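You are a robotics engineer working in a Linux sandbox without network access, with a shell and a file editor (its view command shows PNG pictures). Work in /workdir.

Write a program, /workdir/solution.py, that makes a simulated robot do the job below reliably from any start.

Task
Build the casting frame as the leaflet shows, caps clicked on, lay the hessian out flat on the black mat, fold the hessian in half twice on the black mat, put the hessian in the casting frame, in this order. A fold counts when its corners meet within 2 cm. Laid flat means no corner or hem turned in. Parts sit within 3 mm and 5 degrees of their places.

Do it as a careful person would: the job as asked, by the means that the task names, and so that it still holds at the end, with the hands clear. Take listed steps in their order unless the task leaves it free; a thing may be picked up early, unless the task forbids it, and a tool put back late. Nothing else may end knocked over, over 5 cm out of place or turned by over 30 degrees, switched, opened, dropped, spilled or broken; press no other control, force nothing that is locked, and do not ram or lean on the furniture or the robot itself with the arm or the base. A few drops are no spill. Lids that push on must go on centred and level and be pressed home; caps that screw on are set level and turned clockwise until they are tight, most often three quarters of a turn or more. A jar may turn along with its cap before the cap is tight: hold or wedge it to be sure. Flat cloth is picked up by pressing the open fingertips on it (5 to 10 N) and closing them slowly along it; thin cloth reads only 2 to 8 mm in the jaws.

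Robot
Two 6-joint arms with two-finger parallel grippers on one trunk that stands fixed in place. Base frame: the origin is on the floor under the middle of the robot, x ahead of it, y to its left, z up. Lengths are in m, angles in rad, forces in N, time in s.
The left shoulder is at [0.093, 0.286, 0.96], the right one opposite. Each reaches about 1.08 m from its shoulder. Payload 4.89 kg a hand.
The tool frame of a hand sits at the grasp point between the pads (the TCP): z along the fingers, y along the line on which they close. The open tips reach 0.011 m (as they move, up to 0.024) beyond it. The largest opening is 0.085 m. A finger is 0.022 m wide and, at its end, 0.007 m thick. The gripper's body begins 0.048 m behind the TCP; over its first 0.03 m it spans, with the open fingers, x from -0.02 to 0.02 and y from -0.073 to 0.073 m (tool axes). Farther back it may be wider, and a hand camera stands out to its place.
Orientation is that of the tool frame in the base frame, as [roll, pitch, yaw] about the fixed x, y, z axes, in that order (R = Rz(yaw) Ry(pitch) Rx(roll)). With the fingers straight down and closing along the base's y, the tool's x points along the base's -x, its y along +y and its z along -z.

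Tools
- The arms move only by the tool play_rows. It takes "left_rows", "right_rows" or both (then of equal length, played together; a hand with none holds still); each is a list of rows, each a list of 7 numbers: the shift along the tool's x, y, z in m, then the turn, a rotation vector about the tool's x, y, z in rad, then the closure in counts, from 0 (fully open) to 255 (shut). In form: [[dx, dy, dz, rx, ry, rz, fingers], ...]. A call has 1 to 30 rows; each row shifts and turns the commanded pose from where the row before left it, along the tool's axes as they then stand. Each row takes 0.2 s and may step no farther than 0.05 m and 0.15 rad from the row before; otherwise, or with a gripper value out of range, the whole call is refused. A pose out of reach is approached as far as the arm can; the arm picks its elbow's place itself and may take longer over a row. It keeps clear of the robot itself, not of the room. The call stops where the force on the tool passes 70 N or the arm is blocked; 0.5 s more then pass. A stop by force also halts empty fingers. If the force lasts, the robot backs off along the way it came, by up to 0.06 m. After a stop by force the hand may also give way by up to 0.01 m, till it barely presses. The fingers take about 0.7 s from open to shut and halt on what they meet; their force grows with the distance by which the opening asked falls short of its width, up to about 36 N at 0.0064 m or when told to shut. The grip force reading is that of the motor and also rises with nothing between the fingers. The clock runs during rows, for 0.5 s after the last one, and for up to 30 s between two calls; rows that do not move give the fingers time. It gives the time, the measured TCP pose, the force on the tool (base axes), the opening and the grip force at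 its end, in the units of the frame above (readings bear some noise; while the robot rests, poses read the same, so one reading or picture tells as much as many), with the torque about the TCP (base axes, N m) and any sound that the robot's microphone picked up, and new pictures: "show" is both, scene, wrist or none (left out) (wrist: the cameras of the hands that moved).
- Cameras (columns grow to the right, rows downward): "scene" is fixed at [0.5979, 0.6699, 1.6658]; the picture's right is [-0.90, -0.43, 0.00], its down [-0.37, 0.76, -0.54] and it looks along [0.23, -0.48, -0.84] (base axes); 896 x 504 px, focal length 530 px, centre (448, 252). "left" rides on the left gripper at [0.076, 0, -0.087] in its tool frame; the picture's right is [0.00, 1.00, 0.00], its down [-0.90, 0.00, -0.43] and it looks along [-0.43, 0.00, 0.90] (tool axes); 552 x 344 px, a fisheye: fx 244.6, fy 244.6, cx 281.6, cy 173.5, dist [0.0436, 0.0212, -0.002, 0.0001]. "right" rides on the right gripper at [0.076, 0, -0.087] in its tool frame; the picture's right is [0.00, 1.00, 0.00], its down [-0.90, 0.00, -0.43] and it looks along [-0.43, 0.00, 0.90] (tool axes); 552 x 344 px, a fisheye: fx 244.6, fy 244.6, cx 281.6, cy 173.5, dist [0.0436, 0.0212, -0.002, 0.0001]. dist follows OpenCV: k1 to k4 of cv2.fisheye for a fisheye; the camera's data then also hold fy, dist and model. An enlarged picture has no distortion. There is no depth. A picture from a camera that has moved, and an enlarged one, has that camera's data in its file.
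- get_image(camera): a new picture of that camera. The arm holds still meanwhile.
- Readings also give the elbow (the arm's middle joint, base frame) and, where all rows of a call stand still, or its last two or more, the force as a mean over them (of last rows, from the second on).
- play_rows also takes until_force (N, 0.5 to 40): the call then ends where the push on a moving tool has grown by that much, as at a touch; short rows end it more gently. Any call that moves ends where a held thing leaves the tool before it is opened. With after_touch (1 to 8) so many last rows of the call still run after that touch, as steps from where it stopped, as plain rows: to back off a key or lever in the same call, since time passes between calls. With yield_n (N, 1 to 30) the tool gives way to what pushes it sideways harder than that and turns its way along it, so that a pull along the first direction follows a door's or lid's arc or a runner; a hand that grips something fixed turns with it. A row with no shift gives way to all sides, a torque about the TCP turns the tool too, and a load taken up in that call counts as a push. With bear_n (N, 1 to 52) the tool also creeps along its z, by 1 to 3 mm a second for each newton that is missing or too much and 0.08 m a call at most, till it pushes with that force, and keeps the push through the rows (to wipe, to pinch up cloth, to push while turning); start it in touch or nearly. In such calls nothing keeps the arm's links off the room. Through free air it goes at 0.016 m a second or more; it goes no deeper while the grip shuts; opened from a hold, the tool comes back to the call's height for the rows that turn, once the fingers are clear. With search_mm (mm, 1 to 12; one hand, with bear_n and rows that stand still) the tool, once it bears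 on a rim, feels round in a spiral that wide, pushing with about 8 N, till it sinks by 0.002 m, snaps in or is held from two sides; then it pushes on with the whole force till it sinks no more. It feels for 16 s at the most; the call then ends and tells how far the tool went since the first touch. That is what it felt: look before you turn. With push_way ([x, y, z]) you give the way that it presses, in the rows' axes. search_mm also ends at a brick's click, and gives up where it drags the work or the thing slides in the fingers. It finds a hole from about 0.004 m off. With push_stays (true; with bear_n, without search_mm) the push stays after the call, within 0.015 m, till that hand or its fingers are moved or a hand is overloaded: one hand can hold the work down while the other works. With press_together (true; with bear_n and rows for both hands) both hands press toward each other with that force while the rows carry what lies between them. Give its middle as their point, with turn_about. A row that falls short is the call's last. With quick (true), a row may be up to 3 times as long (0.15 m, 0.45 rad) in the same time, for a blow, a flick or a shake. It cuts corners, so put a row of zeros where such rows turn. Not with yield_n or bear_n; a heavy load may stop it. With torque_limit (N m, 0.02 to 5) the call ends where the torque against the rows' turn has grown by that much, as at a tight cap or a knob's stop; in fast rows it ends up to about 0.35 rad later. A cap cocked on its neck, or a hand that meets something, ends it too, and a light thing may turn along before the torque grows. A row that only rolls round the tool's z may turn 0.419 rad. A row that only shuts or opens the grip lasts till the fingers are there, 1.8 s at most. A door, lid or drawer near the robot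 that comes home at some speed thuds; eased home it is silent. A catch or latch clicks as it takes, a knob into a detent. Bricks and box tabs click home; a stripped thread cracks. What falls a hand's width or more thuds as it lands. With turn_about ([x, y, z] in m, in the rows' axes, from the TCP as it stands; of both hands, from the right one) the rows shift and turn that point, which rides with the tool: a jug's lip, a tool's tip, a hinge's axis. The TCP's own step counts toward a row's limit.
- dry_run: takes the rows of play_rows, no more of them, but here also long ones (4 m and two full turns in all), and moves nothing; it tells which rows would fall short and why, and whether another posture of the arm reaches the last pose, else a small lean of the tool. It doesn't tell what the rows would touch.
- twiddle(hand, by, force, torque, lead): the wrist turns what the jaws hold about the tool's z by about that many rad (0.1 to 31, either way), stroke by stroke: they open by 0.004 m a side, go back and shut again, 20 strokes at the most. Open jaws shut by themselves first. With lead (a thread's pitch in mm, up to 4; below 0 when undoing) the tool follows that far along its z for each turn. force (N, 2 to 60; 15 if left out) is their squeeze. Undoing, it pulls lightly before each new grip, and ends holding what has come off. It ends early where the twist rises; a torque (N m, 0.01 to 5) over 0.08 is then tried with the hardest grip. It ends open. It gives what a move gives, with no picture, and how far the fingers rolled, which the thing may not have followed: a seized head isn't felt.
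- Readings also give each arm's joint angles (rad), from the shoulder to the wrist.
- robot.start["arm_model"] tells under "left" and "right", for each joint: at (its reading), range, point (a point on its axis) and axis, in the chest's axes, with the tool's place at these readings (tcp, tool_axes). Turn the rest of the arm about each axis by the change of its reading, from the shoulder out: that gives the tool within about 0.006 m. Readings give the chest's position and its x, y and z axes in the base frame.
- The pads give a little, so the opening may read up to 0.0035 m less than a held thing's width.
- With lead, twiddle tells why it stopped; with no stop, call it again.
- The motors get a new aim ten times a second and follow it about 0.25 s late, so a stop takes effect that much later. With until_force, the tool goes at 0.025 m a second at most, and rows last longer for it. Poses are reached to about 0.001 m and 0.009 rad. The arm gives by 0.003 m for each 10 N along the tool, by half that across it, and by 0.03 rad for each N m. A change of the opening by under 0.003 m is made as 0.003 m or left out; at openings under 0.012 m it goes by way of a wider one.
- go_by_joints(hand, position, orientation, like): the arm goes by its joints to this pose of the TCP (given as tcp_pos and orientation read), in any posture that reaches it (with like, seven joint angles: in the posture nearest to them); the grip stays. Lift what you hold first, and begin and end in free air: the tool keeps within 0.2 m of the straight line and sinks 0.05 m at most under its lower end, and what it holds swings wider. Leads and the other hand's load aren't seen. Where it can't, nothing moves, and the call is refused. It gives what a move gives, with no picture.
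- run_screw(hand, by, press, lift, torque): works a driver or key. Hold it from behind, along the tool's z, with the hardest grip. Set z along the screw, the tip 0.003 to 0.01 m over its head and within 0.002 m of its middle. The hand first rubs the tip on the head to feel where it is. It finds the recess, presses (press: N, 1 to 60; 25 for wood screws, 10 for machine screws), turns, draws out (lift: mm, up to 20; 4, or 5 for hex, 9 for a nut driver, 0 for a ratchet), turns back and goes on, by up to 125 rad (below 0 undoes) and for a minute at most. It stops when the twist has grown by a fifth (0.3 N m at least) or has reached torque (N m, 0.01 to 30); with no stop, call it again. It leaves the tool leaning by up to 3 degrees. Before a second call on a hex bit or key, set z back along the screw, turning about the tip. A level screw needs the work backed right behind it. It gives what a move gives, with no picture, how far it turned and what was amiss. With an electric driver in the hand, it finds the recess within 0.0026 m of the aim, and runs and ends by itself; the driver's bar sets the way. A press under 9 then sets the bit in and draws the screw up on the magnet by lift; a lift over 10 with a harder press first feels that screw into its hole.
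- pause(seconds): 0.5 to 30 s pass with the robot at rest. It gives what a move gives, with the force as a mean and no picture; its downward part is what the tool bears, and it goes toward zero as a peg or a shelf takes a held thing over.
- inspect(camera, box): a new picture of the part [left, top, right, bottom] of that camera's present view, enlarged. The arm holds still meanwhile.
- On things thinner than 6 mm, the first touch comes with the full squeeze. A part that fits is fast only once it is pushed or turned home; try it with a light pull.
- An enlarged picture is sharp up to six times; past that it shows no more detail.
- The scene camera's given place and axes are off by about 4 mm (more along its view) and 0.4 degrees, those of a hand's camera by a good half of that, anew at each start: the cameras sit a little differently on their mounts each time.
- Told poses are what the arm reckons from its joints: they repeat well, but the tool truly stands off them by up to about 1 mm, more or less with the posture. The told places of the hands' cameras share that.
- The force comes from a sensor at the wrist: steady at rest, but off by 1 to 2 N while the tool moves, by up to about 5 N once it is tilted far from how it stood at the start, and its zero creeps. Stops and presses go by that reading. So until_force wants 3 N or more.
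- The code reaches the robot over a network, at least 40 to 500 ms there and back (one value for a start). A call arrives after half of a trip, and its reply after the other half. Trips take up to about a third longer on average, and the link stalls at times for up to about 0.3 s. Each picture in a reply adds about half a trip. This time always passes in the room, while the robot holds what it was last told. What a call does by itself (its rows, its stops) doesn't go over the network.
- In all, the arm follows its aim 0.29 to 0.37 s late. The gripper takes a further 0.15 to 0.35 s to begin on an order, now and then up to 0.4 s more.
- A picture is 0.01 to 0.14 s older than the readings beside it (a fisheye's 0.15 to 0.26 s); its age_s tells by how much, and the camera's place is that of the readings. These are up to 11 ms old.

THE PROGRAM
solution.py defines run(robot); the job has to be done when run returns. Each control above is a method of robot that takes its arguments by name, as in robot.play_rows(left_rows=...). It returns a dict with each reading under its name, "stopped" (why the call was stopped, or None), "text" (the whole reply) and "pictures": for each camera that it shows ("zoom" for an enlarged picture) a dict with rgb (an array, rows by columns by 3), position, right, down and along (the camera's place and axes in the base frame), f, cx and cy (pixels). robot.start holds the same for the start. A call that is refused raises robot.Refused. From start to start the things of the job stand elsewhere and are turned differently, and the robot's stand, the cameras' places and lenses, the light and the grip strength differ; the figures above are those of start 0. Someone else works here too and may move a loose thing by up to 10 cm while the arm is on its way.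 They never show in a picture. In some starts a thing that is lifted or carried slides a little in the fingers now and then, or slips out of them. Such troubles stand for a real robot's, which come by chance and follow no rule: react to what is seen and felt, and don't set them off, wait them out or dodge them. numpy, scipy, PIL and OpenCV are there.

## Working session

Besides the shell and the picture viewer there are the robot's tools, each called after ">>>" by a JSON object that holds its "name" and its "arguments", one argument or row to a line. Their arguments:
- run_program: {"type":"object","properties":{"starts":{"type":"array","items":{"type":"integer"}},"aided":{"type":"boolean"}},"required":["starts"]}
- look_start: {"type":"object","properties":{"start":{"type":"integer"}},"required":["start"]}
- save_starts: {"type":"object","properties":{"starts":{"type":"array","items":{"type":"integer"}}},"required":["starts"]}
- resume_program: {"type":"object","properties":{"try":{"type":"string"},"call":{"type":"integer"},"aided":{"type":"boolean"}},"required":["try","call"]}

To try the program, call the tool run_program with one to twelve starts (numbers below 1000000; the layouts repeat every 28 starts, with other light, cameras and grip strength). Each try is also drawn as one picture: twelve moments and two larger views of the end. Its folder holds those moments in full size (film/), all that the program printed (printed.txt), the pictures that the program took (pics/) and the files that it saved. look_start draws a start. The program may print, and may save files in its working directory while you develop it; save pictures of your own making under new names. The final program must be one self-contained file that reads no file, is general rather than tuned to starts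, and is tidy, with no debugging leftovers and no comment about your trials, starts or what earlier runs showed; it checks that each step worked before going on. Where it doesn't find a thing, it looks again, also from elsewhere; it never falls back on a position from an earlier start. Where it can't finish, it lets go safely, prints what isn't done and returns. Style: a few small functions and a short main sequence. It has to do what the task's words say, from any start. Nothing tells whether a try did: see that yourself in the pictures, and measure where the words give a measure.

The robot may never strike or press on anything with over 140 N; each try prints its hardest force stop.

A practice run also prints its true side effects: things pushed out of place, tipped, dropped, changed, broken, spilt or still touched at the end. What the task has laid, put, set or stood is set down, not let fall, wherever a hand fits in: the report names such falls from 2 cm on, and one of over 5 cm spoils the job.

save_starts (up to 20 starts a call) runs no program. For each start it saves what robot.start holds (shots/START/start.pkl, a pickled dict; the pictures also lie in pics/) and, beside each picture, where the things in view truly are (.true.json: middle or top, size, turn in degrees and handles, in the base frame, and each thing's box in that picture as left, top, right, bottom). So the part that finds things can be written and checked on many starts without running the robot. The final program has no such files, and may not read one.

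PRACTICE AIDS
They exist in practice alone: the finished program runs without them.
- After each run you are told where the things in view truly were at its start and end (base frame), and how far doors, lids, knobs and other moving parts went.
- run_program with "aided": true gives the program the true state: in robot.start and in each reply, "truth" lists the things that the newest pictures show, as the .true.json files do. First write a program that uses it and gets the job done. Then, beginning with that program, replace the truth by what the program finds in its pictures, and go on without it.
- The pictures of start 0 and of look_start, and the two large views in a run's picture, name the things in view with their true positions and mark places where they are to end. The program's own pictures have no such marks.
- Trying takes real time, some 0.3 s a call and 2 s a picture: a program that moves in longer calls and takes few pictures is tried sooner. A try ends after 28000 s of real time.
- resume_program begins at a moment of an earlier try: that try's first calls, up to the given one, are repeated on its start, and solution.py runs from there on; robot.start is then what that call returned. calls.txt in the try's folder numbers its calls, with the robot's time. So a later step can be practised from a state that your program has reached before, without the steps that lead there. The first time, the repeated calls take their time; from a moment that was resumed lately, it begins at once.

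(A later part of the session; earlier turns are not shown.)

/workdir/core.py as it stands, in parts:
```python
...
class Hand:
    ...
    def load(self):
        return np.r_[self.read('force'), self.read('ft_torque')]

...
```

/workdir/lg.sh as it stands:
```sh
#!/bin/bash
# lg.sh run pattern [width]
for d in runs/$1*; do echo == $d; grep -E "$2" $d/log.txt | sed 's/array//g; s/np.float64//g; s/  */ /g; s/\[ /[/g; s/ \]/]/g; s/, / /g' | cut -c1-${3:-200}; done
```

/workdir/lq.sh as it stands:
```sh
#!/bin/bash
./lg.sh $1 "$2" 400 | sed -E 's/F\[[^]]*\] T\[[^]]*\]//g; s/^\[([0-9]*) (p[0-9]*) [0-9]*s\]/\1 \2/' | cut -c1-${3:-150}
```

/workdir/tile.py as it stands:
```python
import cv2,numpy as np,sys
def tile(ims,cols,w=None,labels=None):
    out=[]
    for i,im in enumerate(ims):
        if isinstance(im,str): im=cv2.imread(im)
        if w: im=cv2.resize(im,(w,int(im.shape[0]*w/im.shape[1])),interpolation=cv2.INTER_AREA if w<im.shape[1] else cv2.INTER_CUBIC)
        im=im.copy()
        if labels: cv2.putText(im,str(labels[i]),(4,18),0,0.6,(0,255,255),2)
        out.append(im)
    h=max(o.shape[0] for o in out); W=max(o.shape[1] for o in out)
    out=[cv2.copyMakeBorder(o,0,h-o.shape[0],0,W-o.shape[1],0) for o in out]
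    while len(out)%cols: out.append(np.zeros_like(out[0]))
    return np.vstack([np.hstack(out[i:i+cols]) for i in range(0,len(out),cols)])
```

>>> {"name": "run_program", "arguments": {
  "starts": [56,57,58,59,60,61,62,63,64,65,66,67],
  "aided": true
}}

```text
start 56: the program ran to its end; ended at 599 s after 338 calls; force stops 0; side effects: none; picture: runs/080_start56/film.png
truly, at the start (base frame, m): long fence middle [0.94, 0.295, 0.758], turned -88.0 degrees; short fence middle [0.992, 0.01, 0.758], turned -90.0 degrees; long fence middle [1.006, 0.27, 0.758], turned -85.0 degrees; short fence middle [1.041, 0.014, 0.758], turned -89.0 degrees; pin cap middle [0.69, 0.499, 0.749], turned 3.0 degrees; pin cap middle [0.764, 0.481, 0.749], turned -34.0 degrees; pin cap middle [0.719, 0.451, 0.749], turned 1.0 degrees; pin cap middle [0.882, 0.496, 0.749], turned -22.0 degrees; hessian middle [0.782, -0.016, 0.759], its own corners [[0.764, 0.093, 0.743], [0.796, -0.004, 0.743], [0.867, -0.114, 0.743], [0.679, -0.031, 0.743]], 35% lying open; black mat top [0.785, -0.015, 0.742], turned -90.0 degrees; casting frame top [0.77, 0.305, 0.761], turned -90.0 degrees; red peg middle [0.79, -0.26, 0.748], turned -95.0 degrees
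truly, at the end (base frame, m): long fence middle [0.77, 0.212, 0.776], turned 0.0 degrees; short fence middle [0.662, 0.306, 0.776], turned -90.0 degrees; long fence middle [0.77, 0.398, 0.776], turned 0.0 degrees; short fence middle [0.878, 0.305, 0.776], turned -90.0 degrees; pin cap middle [0.878, 0.212, 0.803], turned 3.0 degrees; pin cap middle [0.662, 0.212, 0.803], turned -31.0 degrees; pin cap middle [0.878, 0.398, 0.803], turned 1.0 degrees; pin cap middle [0.662, 0.398, 0.803], turned -23.0 degrees; hessian middle [0.782, -0.016, 0.759], its own corners [[0.764, 0.093, 0.743], [0.796, -0.004, 0.743], [0.867, -0.114, 0.743], [0.679, -0.031, 0.743]], 35% lying open; black mat top [0.785, -0.015, 0.742], turned -90.0 degrees; casting frame top [0.77, 0.305, 0.761], turned -90.0 degrees; red peg middle [0.79, -0.26, 0.748], turned -95.0 degrees; yellow peg middle [0.85, -0.26, 0.748], turned -86.0 degrees; grey t-shirt middle [0.894, -0.53, 0.742], its own corners (two of the hem, then the upper outer ends) [[0.634, -0.712, 0.742], [0.634, -0.348, 0.743], [1.021, -0.255, 0.743], [1.021, -0.805, 0.743]], the middle of its top edge [1.118, -0.53, 0.742], 100% lying open; casting frame leaflet middle [1.173, 0.317, 0.873], turned -89.0 degrees

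start 57: the program ran to its end; ended at 587 s after 338 calls; force stops 0; side effects: none; picture: runs/080_start57/film.png
truly, at the start (base frame, m): long fence middle [0.947, 0.317, 0.758], turned -89.0 degrees; short fence middle [0.977, 0.056, 0.758], turned -92.0 degrees; long fence middle [1.003, 0.32, 0.758], turned -91.0 degrees; short fence middle [1.025, 0.028, 0.758], turned -92.0 degrees; pin cap middle [0.654, 0.462, 0.749], turned 1.0 degrees; pin cap middle [0.71, 0.489, 0.749], turned 7.0 degrees; pin cap middle [0.808, 0.453, 0.749], turned 16.0 degrees; pin cap middle [0.947, 0.47, 0.749], turned -6.0 degrees; hessian middle [0.782, -0.016, 0.759], its own corners [[0.764, 0.093, 0.743], [0.796, -0.004, 0.743], [0.867, -0.114, 0.743], [0.679, -0.031, 0.743]], 35% lying open; black mat top [0.785, -0.015, 0.742], turned -90.0 degrees; casting frame top [0.77, 0.305, 0.761], turned -90.0 degrees; red peg middle [0.79, -0.26, 0.748], turned -95.0 degrees
truly, at the end (base frame, m): long fence middle [0.77, 0.212, 0.776], turned 0.0 degrees; short fence middle [0.662, 0.305, 0.776], turned -90.0 degrees; long fence middle [0.77, 0.399, 0.776], turned 0.0 degrees; short fence middle [0.877, 0.305, 0.776], turned -90.0 degrees; pin cap middle [0.878, 0.212, 0.803], turned 1.0 degrees; pin cap middle [0.878, 0.398, 0.803], turned 8.0 degrees; pin cap middle [0.662, 0.212, 0.803], turned 20.0 degrees; pin cap middle [0.662, 0.398, 0.803], turned -7.0 degrees; hessian middle [0.782, -0.016, 0.759], its own corners [[0.764, 0.093, 0.743], [0.796, -0.004, 0.743], [0.867, -0.114, 0.743], [0.679, -0.031, 0.743]], 35% lying open; black mat top [0.785, -0.015, 0.742], turned -90.0 degrees; casting frame top [0.77, 0.305, 0.761], turned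 -90.0 degrees; red peg middle [0.79, -0.26, 0.748], turned -95.0 degrees; yellow peg middle [0.85, -0.26, 0.748], turned -86.0 degrees; grey t-shirt middle [0.894, -0.53, 0.742], its own corners (two of the hem, then the upper outer ends) [[0.634, -0.712, 0.742], [0.634, -0.348, 0.743], [1.021, -0.255, 0.743], [1.021, -0.805, 0.743]], the middle of its top edge [1.118, -0.53, 0.742], 100% lying open; casting frame leaflet middle [1.161, 0.234, 0.873], turned -88.0 degrees

start 58: the program ran to its end; ended at 580 s after 246 calls; force stops 0; side effects: none; picture: runs/080_start58/film.png
truly, at the start (base frame, m): long fence middle [0.936, 0.335, 0.758], turned -96.0 degrees; short fence middle [0.979, 0.015, 0.758], turned -86.0 degrees; long fence middle [1.018, 0.332, 0.758], turned -93.0 degrees; short fence middle [1.033, 0.025, 0.758], turned -94.0 degrees; pin cap middle [0.642, 0.46, 0.749], turned -31.0 degrees; pin cap middle [0.733, 0.477, 0.749], turned 5.0 degrees; pin cap middle [0.804, 0.496, 0.749], turned 8.0 degrees; pin cap middle [0.852, 0.492, 0.749], turned -10.0 degrees; hessian middle [0.782, -0.016, 0.759], its own corners [[0.764, 0.093, 0.743], [0.796, -0.004, 0.743], [0.867, -0.114, 0.743], [0.679, -0.031, 0.743]], 35% lying open; black mat top [0.785, -0.015, 0.742], turned -90.0 degrees; casting frame top [0.77, 0.305, 0.761], turned -90.0 degrees
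truly, at the end (base frame, m): long fence middle [0.77, 0.212, 0.776], turned 0.0 degrees; short fence middle [0.662, 0.305, 0.786], turned -90.0 degrees; long fence middle [0.77, 0.398, 0.776], turned 0.0 degrees; short fence middle [1.033, 0.025, 0.758], turned -94.0 degrees; pin cap middle [0.642, 0.46, 0.749], turned -31.0 degrees; pin cap middle [0.733, 0.477, 0.749], turned 5.0 degrees; pin cap middle [0.804, 0.496, 0.749], turned 8.0 degrees; pin cap middle [0.852, 0.492, 0.749], turned -10.0 degrees; hessian middle [0.782, -0.016, 0.759], its own corners [[0.764, 0.093, 0.743], [0.796, -0.004, 0.743], [0.867, -0.114, 0.743], [0.679, -0.031, 0.743]], 35% lying open; black mat top [0.785, -0.015, 0.742], turned -90.0 degrees; casting frame top [0.77, 0.305, 0.761], turned -90.0 degrees; red peg middle [0.79, -0.26, 0.748], turned -95.0 degrees; yellow peg middle [0.85, -0.26, 0.748], turned -86.0 degrees; grey t-shirt middle [0.894, -0.53, 0.742], its own corners (two of the hem, then the upper outer ends) [[0.634, -0.712, 0.742], [0.634, -0.348, 0.743], [1.021, -0.255, 0.743], [1.021, -0.805, 0.743]], the middle of its top edge [1.118, -0.53, 0.742], 100% lying open

start 59: the program ran to its end; ended at 169 s after 100 calls; force stops 0; side effects: none; picture: runs/080_start59/film.png
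truly, at the start (base frame, m): long fence middle [0.944, 0.293, 0.759], turned -92.0 degrees; short fence middle [0.984, 0.016, 0.758], turned -93.0 degrees; long fence middle [1.025, 0.327, 0.758], turned -75.0 degrees; short fence middle [1.044, 0.019, 0.758], turned -88.0 degrees; pin cap middle [0.723, 0.47, 0.749], turned 18.0 degrees; pin cap middle [0.687, 0.496, 0.749], turned 1.0 degrees; pin cap middle [0.924, 0.457, 0.749], turned 5.0 degrees; pin cap middle [0.872, 0.49, 0.749], turned 31.0 degrees; hessian middle [0.782, -0.016, 0.759], its own corners [[0.764, 0.093, 0.743], [0.796, -0.004, 0.743], [0.867, -0.114, 0.743], [0.679, -0.031, 0.743]], 35% lying open; black mat top [0.785, -0.015, 0.742], turned -90.0 degrees; casting frame top [0.77, 0.305, 0.761], turned -90.0 degrees; red peg middle [0.79, -0.26, 0.748], turned -95.0 degrees
truly, at the end (base frame, m): long fence middle [0.921, 0.297, 0.757], turned -90.0 degrees; short fence middle [0.984, 0.016, 0.758], turned -93.0 degrees; long fence middle [0.771, 0.212, 0.776], turned 0.0 degrees; short fence middle [1.044, 0.019, 0.758], turned -88.0 degrees; pin cap middle [0.723, 0.47, 0.749], turned 18.0 degrees; pin cap middle [0.687, 0.496, 0.749], turned 1.0 degrees; pin cap middle [0.924, 0.457, 0.749], turned 5.0 degrees; pin cap middle [0.872, 0.49, 0.749], turned 31.0 degrees; hessian middle [0.782, -0.016, 0.759], its own corners [[0.764, 0.093, 0.743], [0.796, -0.004, 0.743], [0.867, -0.114, 0.743], [0.679, -0.031, 0.743]], 35% lying open; black mat top [0.785, -0.015, 0.742], turned -90.0 degrees; casting frame top [0.77, 0.305, 0.761], turned -90.0 degrees; red peg middle [0.79, -0.26, 0.748], turned -95.0 degrees; yellow peg middle [0.85, -0.26, 0.748], turned -86.0 degrees;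 grey t-shirt middle [0.894, -0.53, 0.742], its own corners (two of the hem, then the upper outer ends) [[0.634, -0.712, 0.742], [0.634, -0.348, 0.743], [1.021, -0.255, 0.743], [1.021, -0.805, 0.743]], the middle of its top edge [1.118, -0.53, 0.742], 100% lying open; casting frame leaflet middle [1.185, 0.167, 0.873], turned -89.0 degrees

start 60: the program ran to its end; ended at 551 s after 334 calls; force stops 0; side effects: none; picture: runs/080_start60/film.png
truly, at the start (base frame, m): long fence middle [0.937, 0.266, 0.759], turned -89.0 degrees; short fence middle [0.994, 0.053, 0.758], turned -89.0 degrees; long fence middle [1.011, 0.34, 0.758], turned -80.0 degrees; short fence middle [1.046, 0.035, 0.758], turned -92.0 degrees; pin cap middle [0.717, 0.454, 0.749], turned 26.0 degrees; pin cap middle [0.734, 0.499, 0.749], turned -10.0 degrees; pin cap middle [0.688, 0.491, 0.749], turned -3.0 degrees; pin cap middle [0.872, 0.452, 0.749], turned 25.0 degrees; hessian middle [0.782, -0.016, 0.759], its own corners [[0.764, 0.093, 0.743], [0.796, -0.004, 0.743], [0.867, -0.114, 0.743], [0.679, -0.031, 0.743]], 35% lying open; black mat top [0.785, -0.015, 0.742], turned -90.0 degrees; casting frame top [0.77, 0.305, 0.761], turned -90.0 degrees; red peg middle [0.79, -0.26, 0.748], turned -95.0 degrees; yellow peg middle [0.85, -0.26, 0.748], turned -86.0 degrees
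truly, at the end (base frame, m): long fence middle [0.77, 0.212, 0.776], turned 0.0 degrees; short fence middle [0.662, 0.306, 0.776], turned -90.0 degrees; long fence middle [0.77, 0.398, 0.776], turned 0.0 degrees; short fence middle [0.877, 0.305, 0.776], turned -90.0 degrees; pin cap middle [0.662, 0.212, 0.803], turned 25.0 degrees; pin cap middle [0.878, 0.398, 0.803], turned -12.0 degrees; pin cap middle [0.878, 0.212, 0.803], turned -3.0 degrees; pin cap middle [0.662, 0.398, 0.803], turned 25.0 degrees; hessian middle [0.782, -0.016, 0.759], its own corners [[0.764, 0.093, 0.743], [0.796, -0.004, 0.743], [0.867, -0.114, 0.743], [0.679, -0.031, 0.743]], 35% lying open; black mat top [0.785, -0.015, 0.742], turned -90.0 degrees; casting frame top [0.77, 0.305, 0.761], turned -90.0 degrees; red peg middle [0.79, -0.26, 0.748], turned -95.0 degrees; yellow peg middle [0.85, -0.26, 0.748], turned -86.0 degrees; grey t-shirt middle [0.894, -0.53, 0.742], its own corners (two of the hem, then the upper outer ends) [[0.634, -0.712, 0.742], [0.634, -0.348, 0.743], [1.021, -0.255, 0.743], [1.021, -0.805, 0.743]], the middle of its top edge [1.118, -0.53, 0.742], 100% lying open; casting frame leaflet middle [1.172, 0.227, 0.873], turned -90.0 degrees

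start 61: the program ran to its end; ended at 619 s after 350 calls; force stops 0; side effects: none; picture: runs/080_start61/film.png
truly, at the start (base frame, m): long fence middle [0.934, 0.347, 0.758], turned -86.0 degrees; short fence middle [0.987, 0.051, 0.758], turned -88.0 degrees; long fence middle [0.993, 0.315, 0.758], turned -97.0 degrees; short fence middle [1.03, 0.02, 0.758], turned -90.0 degrees; pin cap middle [0.646, 0.475, 0.749], turned -5.0 degrees; pin cap middle [0.774, 0.486, 0.749], turned -21.0 degrees; pin cap middle [0.706, 0.49, 0.749], turned 7.0 degrees; pin cap middle [0.828, 0.503, 0.749], turned -2.0 degrees; hessian middle [0.782, -0.016, 0.759], its own corners [[0.764, 0.093, 0.743], [0.796, -0.004, 0.743], [0.867, -0.114, 0.743], [0.679, -0.031, 0.743]], 35% lying open; black mat top [0.785, -0.015, 0.742], turned -90.0 degrees; casting frame top [0.77, 0.305, 0.761], turned -90.0 degrees; red peg middle [0.79, -0.26, 0.748], turned -95.0 degrees
truly, at the end (base frame, m): long fence middle [0.77, 0.212, 0.776], turned 0.0 degrees; short fence middle [0.662, 0.305, 0.776], turned -90.0 degrees; long fence middle [0.77, 0.398, 0.776], turned 0.0 degrees; short fence middle [0.878, 0.304, 0.776], turned -90.0 degrees; pin cap middle [0.878, 0.212, 0.803], turned -7.0 degrees; pin cap middle [0.662, 0.398, 0.803], turned -24.0 degrees; pin cap middle [0.878, 0.398, 0.803], turned 9.0 degrees; pin cap middle [0.662, 0.212, 0.803], turned -3.0 degrees; hessian middle [0.782, -0.016, 0.759], its own corners [[0.764, 0.093, 0.743], [0.796, -0.004, 0.743], [0.867, -0.114, 0.743], [0.679, -0.031, 0.743]], 35% lying open; black mat top [0.785, -0.015, 0.742], turned -90.0 degrees; casting frame top [0.77, 0.305, 0.761], turned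 -90.0 degrees; red peg middle [0.79, -0.26, 0.748], turned -95.0 degrees; yellow peg middle [0.85, -0.26, 0.748], turned -86.0 degrees; grey t-shirt middle [0.894, -0.53, 0.742], its own corners (two of the hem, then the upper outer ends) [[0.634, -0.712, 0.742], [0.634, -0.348, 0.743], [1.021, -0.255, 0.743], [1.021, -0.805, 0.743]], the middle of its top edge [1.118, -0.53, 0.742], 100% lying open; casting frame leaflet middle [1.161, 0.216, 0.873], turned -87.0 degrees

start 62: the program ran to its end; ended at 885 s after 418 calls; force stops 0; side effects: none; picture: runs/080_start62/film.png
truly, at the start (base frame, m): long fence middle [0.948, 0.293, 0.759], turned -88.0 degrees; short fence middle [0.981, 0.041, 0.758], turned -92.0 degrees; long fence middle [1.025, 0.312, 0.758], turned -103.0 degrees; short fence middle [1.03, 0.056, 0.758], turned -93.0 degrees; pin cap middle [0.62, 0.449, 0.749], turned 13.0 degrees; pin cap middle [0.749, 0.456, 0.749], turned -32.0 degrees; pin cap middle [0.746, 0.497, 0.749], turned 23.0 degrees; pin cap middle [0.942, 0.473, 0.749], turned 10.0 degrees; hessian middle [0.782, -0.016, 0.759], its own corners [[0.764, 0.093, 0.743], [0.796, -0.004, 0.743], [0.867, -0.114, 0.743], [0.679, -0.031, 0.743]], 35% lying open; black mat top [0.785, -0.015, 0.742], turned -90.0 degrees; casting frame top [0.77, 0.305, 0.761], turned -90.0 degrees; red peg middle [0.79, -0.26, 0.748], turned -95.0 degrees
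truly, at the end (base frame, m): long fence middle [0.771, 0.212, 0.776], turned 0.0 degrees; short fence middle [0.662, 0.304, 0.776], turned -90.0 degrees; long fence middle [0.77, 0.398, 0.776], turned 0.0 degrees; short fence middle [0.879, 0.305, 0.776], turned -90.0 degrees; pin cap middle [0.878, 0.212, 0.803], turned 16.0 degrees; pin cap middle [0.662, 0.212, 0.803], turned -30.0 degrees; pin cap middle [0.878, 0.398, 0.803], turned 23.0 degrees; pin cap middle [0.662, 0.398, 0.803], turned 11.0 degrees; hessian middle [0.782, -0.016, 0.759], its own corners [[0.764, 0.093, 0.743], [0.796, -0.004, 0.743], [0.867, -0.114, 0.743], [0.679, -0.031, 0.743]], 35% lying open; black mat top [0.785, -0.015, 0.742], turned -90.0 degrees; casting frame top [0.77, 0.305, 0.761], turned -90.0 degrees; red peg middle [0.79, -0.26, 0.748], turned -95.0 degrees; yellow peg middle [0.85, -0.26, 0.748], turned -86.0 degrees; grey t-shirt middle [0.894, -0.53, 0.742], its own corners (two of the hem, then the upper outer ends) [[0.634, -0.712, 0.742], [0.634, -0.348, 0.743], [1.021, -0.255, 0.743], [1.021, -0.805, 0.743]], the middle of its top edge [1.118, -0.53, 0.742], 100% lying open; casting frame leaflet middle [1.188, 0.237, 0.873], turned -88.0 degrees

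start 63: the program ran to its end; ended at 531 s after 327 calls; force stops 0; side effects: none; picture: runs/080_start63/film.png
truly, at the start (base frame, m): long fence middle [0.943, 0.278, 0.759], turned -85.0 degrees; short fence middle [0.982, 0.015, 0.758], turned -92.0 degrees; long fence middle [0.998, 0.296, 0.758], turned -86.0 degrees; short fence middle [1.03, 0.02, 0.758], turned -90.0 degrees; pin cap middle [0.642, 0.486, 0.749], turned -10.0 degrees; pin cap middle [0.697, 0.462, 0.749], turned -15.0 degrees; pin cap middle [0.921, 0.476, 0.749], turned 12.0 degrees; pin cap middle [0.74, 0.494, 0.749], turned -4.0 degrees; hessian middle [0.782, -0.016, 0.759], its own corners [[0.764, 0.093, 0.743], [0.796, -0.004, 0.743], [0.867, -0.114, 0.743], [0.679, -0.031, 0.743]], 35% lying open; black mat top [0.785, -0.015, 0.742], turned -90.0 degrees; casting frame top [0.77, 0.305, 0.761], turned -90.0 degrees; red peg middle [0.79, -0.26, 0.748], turned -95.0 degrees; yellow peg middle [0.85, -0.26, 0.748], turned -86.0 degrees
truly, at the end (base frame, m): long fence middle [0.77, 0.212, 0.776], turned 0.0 degrees; short fence middle [0.663, 0.306, 0.776], turned -90.0 degrees; long fence middle [0.77, 0.398, 0.776], turned 0.0 degrees; short fence middle [0.878, 0.305, 0.776], turned -90.0 degrees; pin cap middle [0.878, 0.212, 0.803], turned -10.0 degrees; pin cap middle [0.878, 0.398, 0.803], turned -15.0 degrees; pin cap middle [0.662, 0.398, 0.803], turned 12.0 degrees; pin cap middle [0.662, 0.212, 0.803], turned -5.0 degrees; hessian middle [0.782, -0.016, 0.759], its own corners [[0.764, 0.093, 0.743], [0.796, -0.004, 0.743], [0.867, -0.114, 0.743], [0.679, -0.031, 0.743]], 35% lying open; black mat top [0.785, -0.015, 0.742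], turned -90.0 degrees; casting frame top [0.77, 0.305, 0.761], turned -90.0 degrees; red peg middle [0.79, -0.26, 0.748], turned -95.0 degrees; yellow peg middle [0.85, -0.26, 0.748], turned -86.0 degrees; casting frame leaflet middle [1.155, 0.324, 0.873], turned -89.0 degrees; grey t-shirt middle [0.894, -0.53, 0.742], its own corners (two of the hem, then the upper outer ends) [[0.634, -0.712, 0.742], [0.634, -0.348, 0.743], [1.021, -0.255, 0.743], [1.021, -0.805, 0.743]], the middle of its top edge [1.118, -0.53, 0.742], 100% lying open

start 64: the program ran to its end; ended at 874 s after 495 calls; force stops 0; side effects: none; picture: runs/080_start64/film.png
truly, at the start (base frame, m): long fence middle [0.953, 0.33, 0.758], turned -88.0 degrees; short fence middle [0.985, 0.023, 0.758], turned -88.0 degrees; long fence middle [1.026, 0.291, 0.758], turned -91.0 degrees; short fence middle [1.03, 0.02, 0.758], turned -90.0 degrees; pin cap middle [0.656, 0.474, 0.749], turned -30.0 degrees; pin cap middle [0.733, 0.471, 0.749], turned -27.0 degrees; pin cap middle [0.806, 0.451, 0.749], turned 3.0 degrees; pin cap middle [0.921, 0.483, 0.749], turned -10.0 degrees; hessian middle [0.782, -0.016, 0.759], its own corners [[0.764, 0.093, 0.743], [0.796, -0.004, 0.743], [0.867, -0.114, 0.743], [0.679, -0.031, 0.743]], 35% lying open; black mat top [0.785, -0.015, 0.742], turned -90.0 degrees; casting frame top [0.77, 0.305, 0.761], turned -90.0 degrees; red peg middle [0.79, -0.26, 0.748], turned -95.0 degrees
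truly, at the end (base frame, m): long fence middle [0.77, 0.212, 0.776], turned 0.0 degrees; short fence middle [0.878, 0.306, 0.776], turned -90.0 degrees; long fence middle [0.77, 0.399, 0.776], turned 0.0 degrees; short fence middle [0.662, 0.305, 0.776], turned -90.0 degrees; pin cap middle [0.878, 0.212, 0.803], turned -29.0 degrees; pin cap middle [0.878, 0.398, 0.803], turned -26.0 degrees; pin cap middle [0.662, 0.212, 0.803], turned 3.0 degrees; pin cap middle [0.662, 0.398, 0.803], turned -12.0 degrees; hessian middle [0.782, -0.016, 0.759], its own corners [[0.764, 0.093, 0.743], [0.796, -0.004, 0.743], [0.867, -0.114, 0.743], [0.679, -0.031, 0.743]], 35% lying open; black mat top [0.785, -0.015, 0.742], turned -90.0 degrees; casting frame top [0.77, 0.305, 0.761], turned -90.0 degrees; red peg middle [0.79, -0.26, 0.748], turned -95.0 degrees; yellow peg middle [0.85, -0.26, 0.748], turned -86.0 degrees; grey t-shirt middle [0.894, -0.53, 0.742], its own corners (two of the hem, then the upper outer ends) [[0.634, -0.712, 0.742], [0.634, -0.348, 0.743], [1.021, -0.255, 0.743], [1.021, -0.805, 0.743]], the middle of its top edge [1.118, -0.53, 0.742], 100% lying open; casting frame leaflet middle [1.167, 0.171, 0.873], turned -93.0 degrees

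start 65: the program ran to its end; ended at 874 s after 479 calls; force stops 0; side effects: none; picture: runs/080_start65/film.png
truly, at the start (base frame, m): long fence middle [0.958, 0.301, 0.758], turned -90.0 degrees; short fence middle [0.987, 0.039, 0.758], turned -95.0 degrees; long fence middle [0.993, 0.302, 0.758], turned -90.0 degrees; short fence middle [1.03, 0.02, 0.758], turned -90.0 degrees; pin cap middle [0.662, 0.451, 0.749], turned 19.0 degrees; pin cap middle [0.716, 0.491, 0.749], turned 28.0 degrees; pin cap middle [0.801, 0.481, 0.749], turned -32.0 degrees; pin cap middle [0.843, 0.459, 0.749], turned 21.0 degrees; hessian middle [0.782, -0.016, 0.759], its own corners [[0.764, 0.093, 0.743], [0.796, -0.004, 0.743], [0.867, -0.114, 0.743], [0.679, -0.031, 0.743]], 35% lying open; black mat top [0.785, -0.015, 0.742], turned -90.0 degrees; casting frame top [0.77, 0.305, 0.761], turned -90.0 degrees
truly, at the end (base frame, m): long fence middle [0.77, 0.212, 0.776], turned 0.0 degrees; short fence middle [0.661, 0.305, 0.776], turned -90.0 degrees; long fence middle [0.769, 0.399, 0.776], turned 0.0 degrees; short fence middle [0.878, 0.305, 0.776], turned 90.0 degrees; pin cap middle [0.878, 0.212, 0.803], turned 20.0 degrees; pin cap middle [0.878, 0.398, 0.803], turned 26.0 degrees; pin cap middle [0.662, 0.212, 0.803], turned -32.0 degrees; pin cap middle [0.662, 0.398, 0.803], turned 24.0 degrees; hessian middle [0.782, -0.016, 0.759], its own corners [[0.764, 0.093, 0.743], [0.796, -0.004, 0.743], [0.867, -0.114, 0.743], [0.679, -0.031, 0.743]], 35% lying open; black mat top [0.785, -0.015, 0.742], turned -90.0 degrees; casting frame top [0.77, 0.305, 0.761], turned -90.0 degrees; red peg middle [0.79, -0.26, 0.748],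 turned -95.0 degrees; yellow peg middle [0.85, -0.26, 0.748], turned -86.0 degrees; grey t-shirt middle [0.894, -0.53, 0.742], its own corners (two of the hem, then the upper outer ends) [[0.634, -0.712, 0.742], [0.634, -0.348, 0.743], [1.021, -0.255, 0.743], [1.021, -0.805, 0.743]], the middle of its top edge [1.118, -0.53, 0.742], 100% lying open; casting frame leaflet middle [1.163, 0.156, 0.873], turned -93.0 degrees

start 66: the program ran to its end; ended at 171 s after 107 calls; force stops 0; side effects: none; picture: runs/080_start66/film.png
truly, at the start (base frame, m): long fence middle [0.953, 0.342, 0.758], turned -88.0 degrees; short fence middle [0.98, 0.02, 0.758], turned -90.0 degrees; long fence middle [1.017, 0.282, 0.758], turned -96.0 degrees; short fence middle [1.03, 0.02, 0.758], turned -90.0 degrees; pin cap middle [0.634, 0.468, 0.749], turned 38.0 degrees; pin cap middle [0.753, 0.497, 0.749], turned 8.0 degrees; pin cap middle [0.811, 0.475, 0.749], turned 1.0 degrees; pin cap middle [0.893, 0.449, 0.749], turned -10.0 degrees; hessian middle [0.782, -0.016, 0.759], its own corners [[0.764, 0.093, 0.743], [0.796, -0.004, 0.743], [0.867, -0.114, 0.743], [0.679, -0.031, 0.743]], 35% lying open; black mat top [0.785, -0.015, 0.742], turned -90.0 degrees; casting frame top [0.77, 0.305, 0.761], turned -90.0 degrees; red peg middle [0.79, -0.26, 0.748], turned -95.0 degrees; yellow peg middle [0.85, -0.26, 0.748], turned -86.0 degrees
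truly, at the end (base frame, m): long fence middle [0.771, 0.212, 0.776], turned 0.0 degrees; short fence middle [0.98, 0.02, 0.758], turned -90.0 degrees; long fence middle [1.049, 0.279, 0.76], turned -96.0 degrees; short fence middle [1.03, 0.02, 0.758], turned -90.0 degrees; pin cap middle [0.634, 0.468, 0.749], turned 38.0 degrees; pin cap middle [0.753, 0.497, 0.749], turned 8.0 degrees; pin cap middle [0.811, 0.475, 0.749], turned 1.0 degrees; pin cap middle [0.893, 0.449, 0.749], turned -10.0 degrees; hessian middle [0.782, -0.016, 0.759], its own corners [[0.764, 0.093, 0.743], [0.796, -0.004, 0.743], [0.867, -0.114, 0.743], [0.679, -0.031, 0.743]], 35% lying open; black mat top [0.785, -0.015, 0.742], turned -90.0 degrees; casting frame top [0.77, 0.305, 0.761], turned -90.0 degrees; red peg middle [0.79, -0.26, 0.748], turned -95.0 degrees; yellow peg middle [0.85, -0.26, 0.748], turned -86.0 degrees; grey t-shirt middle [0.894, -0.53, 0.742], its own corners (two of the hem, then the upper outer ends) [[0.634, -0.712, 0.742], [0.634, -0.348, 0.743], [1.021, -0.255, 0.743], [1.021, -0.805, 0.743]], the middle of its top edge [1.118, -0.53, 0.742], 100% lying open; casting frame leaflet middle [1.165, 0.12, 0.873], turned -87.0 degrees

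start 67: the program ran to its end; ended at 639 s after 335 calls; force stops 0; side effects: none; picture: runs/080_start67/film.png
truly, at the start (base frame, m): long fence middle [0.939, 0.339, 0.758], turned -89.0 degrees; short fence middle [0.977, 0.027, 0.758], turned -90.0 degrees; long fence middle [1.011, 0.31, 0.758], turned -96.0 degrees; short fence middle [1.012, 0.051, 0.758], turned -90.0 degrees; pin cap middle [0.71, 0.507, 0.749], turned -17.0 degrees; pin cap middle [0.674, 0.468, 0.749], turned -26.0 degrees; pin cap middle [0.76, 0.472, 0.749], turned 24.0 degrees; pin cap middle [0.869, 0.5, 0.749], turned 18.0 degrees; hessian middle [0.782, -0.016, 0.759], its own corners [[0.764, 0.093, 0.743], [0.796, -0.004, 0.743], [0.867, -0.114, 0.743], [0.679, -0.031, 0.743]], 35% lying open; black mat top [0.785, -0.015, 0.742], turned -90.0 degrees; casting frame top [0.77, 0.305, 0.761], turned -90.0 degrees; red peg middle [0.79, -0.26, 0.748], turned -95.0 degrees
truly, at the end (base frame, m): long fence middle [0.771, 0.212, 0.776], turned 0.0 degrees; short fence middle [0.663, 0.305, 0.776], turned -90.0 degrees; long fence middle [0.77, 0.399, 0.776], turned 0.0 degrees; short fence middle [0.879, 0.306, 0.776], turned -90.0 degrees; pin cap middle [0.878, 0.398, 0.803], turned -18.0 degrees; pin cap middle [0.878, 0.212, 0.803], turned -26.0 degrees; pin cap middle [0.662, 0.212, 0.803], turned 24.0 degrees; pin cap middle [0.662, 0.398, 0.803], turned 20.0 degrees; hessian middle [0.782, -0.016, 0.759], its own corners [[0.764, 0.093, 0.743], [0.796, -0.004, 0.743], [0.867, -0.114, 0.743], [0.679, -0.031, 0.743]], 35% lying open; black mat top [0.785, -0.015, 0.742], turned -90.0 degrees; casting frame top [0.77, 0.305, 0.761],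 turned -90.0 degrees; red peg middle [0.79, -0.26, 0.748], turned -95.0 degrees; yellow peg middle [0.85, -0.26, 0.748], turned -86.0 degrees; grey t-shirt middle [0.894, -0.53, 0.742], its own corners (two of the hem, then the upper outer ends) [[0.634, -0.712, 0.742], [0.634, -0.348, 0.743], [1.021, -0.255, 0.743], [1.021, -0.805, 0.743]], the middle of its top edge [1.118, -0.53, 0.742], 100% lying open
```

```bash
cd /workdir && ./lq.sh 080 'DONE|FAIL|LOST|left the tool|stopped|fallen| caps ' 170
```

```text
== runs/080_start56
338 p35 caps [(0.001975924937669818) (0.000979078065361567) (0.0016966437789693973) (0.00018475107777681996)] [([0.878 0.212 0.803] 0) ([0.662 0.212 0.803] 0) ([0.878 0.3
338 p35 DONE
== runs/080_start57
338 p35 caps [(0.002290233517780654) (0.0006675541730614084) (0.0024854248424896514) (0.0006329419691069498)] [([0.878 0.212 0.803] 0) ([0.878 0.398 0.803] 0) ([0.662 0.2
338 p35 DONE
== runs/080_start58
246 p15 FAIL Stuck('a short fence is jammed on its pins') seat_fence(hand kind offset place yaw frame): ~~~~~~~~~~^^^^^^^^^^^^^^^^^^^^^^^^^^^^^^^^^^^^^^^ File "/workdir/c
== runs/080_start59
22 p8 * {'stopped': 'stopped in row 3 (left hand): the held thing left the tool; the commanded pose is now the measured one'}
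22 p8 LOST [{'name': 'long fence' 'centre': [0.921 0.297 0.757] 'size': [0.248 0.018 0.036] 'yaw': -90.0 'tilt': 59 'foot_top_z': [0.74 0.774]} {'name': 'long fence' 'cen
100 p21 FAIL Unseen('no long fence is to be seen') ir/core.py" line 564 in stand_up fence = close_in(hand see search(hand see kind.name)[0] over) ~~~~~~^^^^^^^^^^^^^^^^^^
== runs/080_start60
334 p37 caps [(0.0016169875914946801) (0.0009730809464433135) (0.0011827056593994448) (0.0011619460736991027)] [([0.662 0.212 0.803] 0) ([0.878 0.398 0.803] 0) ([0.878 0.
334 p37 DONE
== runs/080_start61
193 p17 * {'stopped': 'stopped in row 4 (left hand): the held thing left the tool; the commanded pose is now the measured one'}
350 p35 caps [(0.0002560157298896127) (0.0009872480700750565) (0.0018483565601029415) (0.00013787551783035878)] [([0.878 0.212 0.803] 0) ([0.662 0.398 0.803] 0) ([0.878 0
350 p35 DONE
== runs/080_start62
278 p23 * {'stopped': 'stopped in row 4 (left hand): the held thing left the tool; the commanded pose is now the measured one'}
418 p39 caps [(0.0022689685350186064) (0.0012866439352965076) (0.0024316648260016213) (0.0006620276733314617)] [([0.878 0.212 0.803] 0) ([0.662 0.212 0.803] 0) ([0.878 0.
418 p39 DONE
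== runs/080_start63
187 p17 * {'stopped': 'stopped in row 4 (left hand): the held thing left the tool; the commanded pose is now the measured one'}
327 p33 caps [(0.0014777453168994899) (0.001571961779684252) (0.0017902059943832255) (0.0011643699592784453)] [([0.878 0.212 0.803] 0) ([0.878 0.398 0.803] 0) ([0.662 0.3
327 p33 DONE
== runs/080_start64
146 p14 * {'stopped': 'stopped in row 3 (left hand): the held thing left the tool; the commanded pose is now the measured one'}
146 p14 LOST [{'name': 'short fence' 'centre': [1.012 0.026 0.758] 'size': [0.218 0.018 0.036] 'yaw': -91.0 'tilt': 0 'foot_top_z': [0.74 0.776]} {'name': 'short fence' '
231 p34 * {'stopped': 'stopped in row 12 (left hand): the held thing left the tool; the commanded pose is now the measured one' 'heard': 'thud'}
312 p45 fallen [1.0524 0.2916 -93.564] [0.2408 0.6373 0.6963 0.6945 0.6215 0.5537]
314 p46 fallen [1.0536 0.2917 -93.6563] [0.6812 1.3454 0.9306 1.383 1.105 1.6638]
330 p52 fallen [0.9417 0.3001 -91.4319] [0.639 1.0123 0.7249 0.7616 0.6764 0.7154]
332 p53 fallen [0.9425 0.3008 -91.3615] [1.5932 1.3289 0.8027 1.3412 0.9109 1.7241]
495 p70 caps [(0.0020870813849063995) (0.0008908112651295013) (0.002154407372228775) (0.0002625149201161873)] [([0.878 0.212 0.803] 0) ([0.878 0.398 0.803] 0) ([0.662 0.2
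495 p70 DONE
== runs/080_start65
199 p17 * {'stopped': 'stopped in row 12 (left hand): the held thing left the tool; the commanded pose is now the measured one' 'heard': 'thud'}
214 p23 fallen [0.9853 0.2691 102.7983] [0.6849 0.6377 0.8142 0.6289 0.8189 0.6366]
216 p24 fallen [0.9856 0.2687 102.8545] [1.1232 1.1869 1.2483 0.6995 1.5382 0.8199]
294 p61 fallen [0.9429 0.3004 93.9577] [0.9723 0.6806 0.7867 0.7057 0.8676 0.7828]
296 p62 fallen [0.9445 0.3009 93.9208] [1.2506 1.7397 1.2913 0.8253 1.5472 0.9383]
296 p62 fallen [1.1212 0.201 123.9744] [0.3697 0.0669 0.2423 0.2394 0.2715 0.4314]
479 p87 caps [(0.0017469725376270575) (0.000865076735043312) (0.0018612929949034173) (0.000667750398347875)] [([0.878 0.212 0.803] 0) ([0.878 0.398 0.803] 0) ([0.662 0.21
479 p87 DONE
== runs/080_start66
87 p11 * {'stopped': 'stopped in row 3 (left hand): the held thing left the tool; the commanded pose is now the measured one'}
87 p11 LOST [{'name': 'long fence' 'centre': [0.771 0.212 0.776] 'size': [0.248 0.018 0.036] 'yaw': 0.0 'tilt': 0 'foot_top_z': [0.758 0.794]} {'name': 'long fence' 'cent
107 p21 FAIL Unseen('no long fence is to be seen') ir/core.py" line 564 in stand_up fence = close_in(hand see search(hand see kind.name)[0] over) ~~~~~~^^^^^^^^^^^^^^^^^^
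== runs/080_start67
335 p35 caps [(0.000537087887802581) (0.0009624784673261186) (0.002182113999393395) (0.0011081059018518268)] [([0.878 0.398 0.803] 0) ([0.878 0.212 0.803] 0) ([0.662 0.21
335 p35 DONE
```

```bash
cd /workdir && grep -h LOST runs/080_start66/log.txt | cut -c1-420; grep -v "thread\|jiggled\|down" runs/080_start59/log.txt | cut -c1-170 | head -14; python3 - <<'E'
import pickle,cv2,sys
sys.path.insert(0,'/workdir')
from tile import *
fs=['080_start59/p009','080_start59/p017','080_start59/p020','080_start66/p012','080_start66/p016','080_start66/p021']
cv2.imwrite('v/a.jpg',tile([pickle.load(open(f'runs/{f}.pkl','rb'))['rgb'][...,::-1] for f in fs],3,520,fs))
E
```

```text
[87 p11 100s] LOST [{'name': 'long fence', 'centre': [0.771, 0.212, 0.776], 'size': [0.248, 0.018, 0.036], 'yaw': 0.0, 'tilt': 0, 'foot_top_z': [0.758, 0.794]}, {'name': 'long fence', 'centre': [1.049, 0.279, 0.76], 'size': [0.248, 0.018, 0.036], 'yaw': -96.0, 'tilt': 38, 'foot_top_z': [0.74, 0.78]}]
[13 p6 15s] frame [0.7688 0.3053 0.7587 0.0432] [-1.2965 -0.2019 -2.2624 -3.9091 -2.2495  0.0271] 0.0004
[17 p8 25s] closer [  0.9434   0.2931 -92.1297]
[21 p8 29s] gripped L[0.9447 0.3255 0.7771][-92.1  -0.2   0.4] F[0.5, 0.0, 0.9] T[0.06, 0.05, 0.05] w=0.0181
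[22 p8 30s]    * {'stopped': 'stopped in row 3 (left hand): the held thing left the tool; the commanded pose is now the measured one'}
[22 p8 30s] LOST [{'name': 'long fence', 'centre': [0.921, 0.297, 0.757], 'size': [0.248, 0.018, 0.036], 'yaw': -90.0, 'tilt': 59, 'foot_top_z': [0.74, 0.774]}, {'name': 
[26 p10 37s] closer [  1.0232   0.3276 -75.0289]
[33 p10 45s] gripped L[1.0129 0.3586 0.7787][-74.7   9.8   2.7] F[0.3, -0.3, 1.1] T[0.0, 0.05, 0.0] w=0.0181
[36 p11 50s] in hand [-0.9642  0.0783 -3.7585] [0.2726 0.2865 0.     0.9039 0.     0.4324] 0.0181 [([0.921, 0.297, 0.757], 59), ([0.77, 0.213, 0.848], 1)]
[71 p11 87s] home L[0.7378 0.2122 0.7955][-0.1  0.3  0.1] F[-0.5, 0.0, 1.9] T[0.02, -0.19, 0.01] w=0.0181 [0.7379 0.2123 0.7957 0.0432]
[79 p11 96s] pressed home [0.9458 0.7458] [([0.921, 0.297, 0.757], 59), ([0.771, 0.212, 0.776], 0)]
[100 p21 139s] FAIL Unseen('no long fence is to be seen') ir/core.py", line 564, in stand_up    fence = close_in(hand, see, search(hand, see, kind.name)[0], over)        
```

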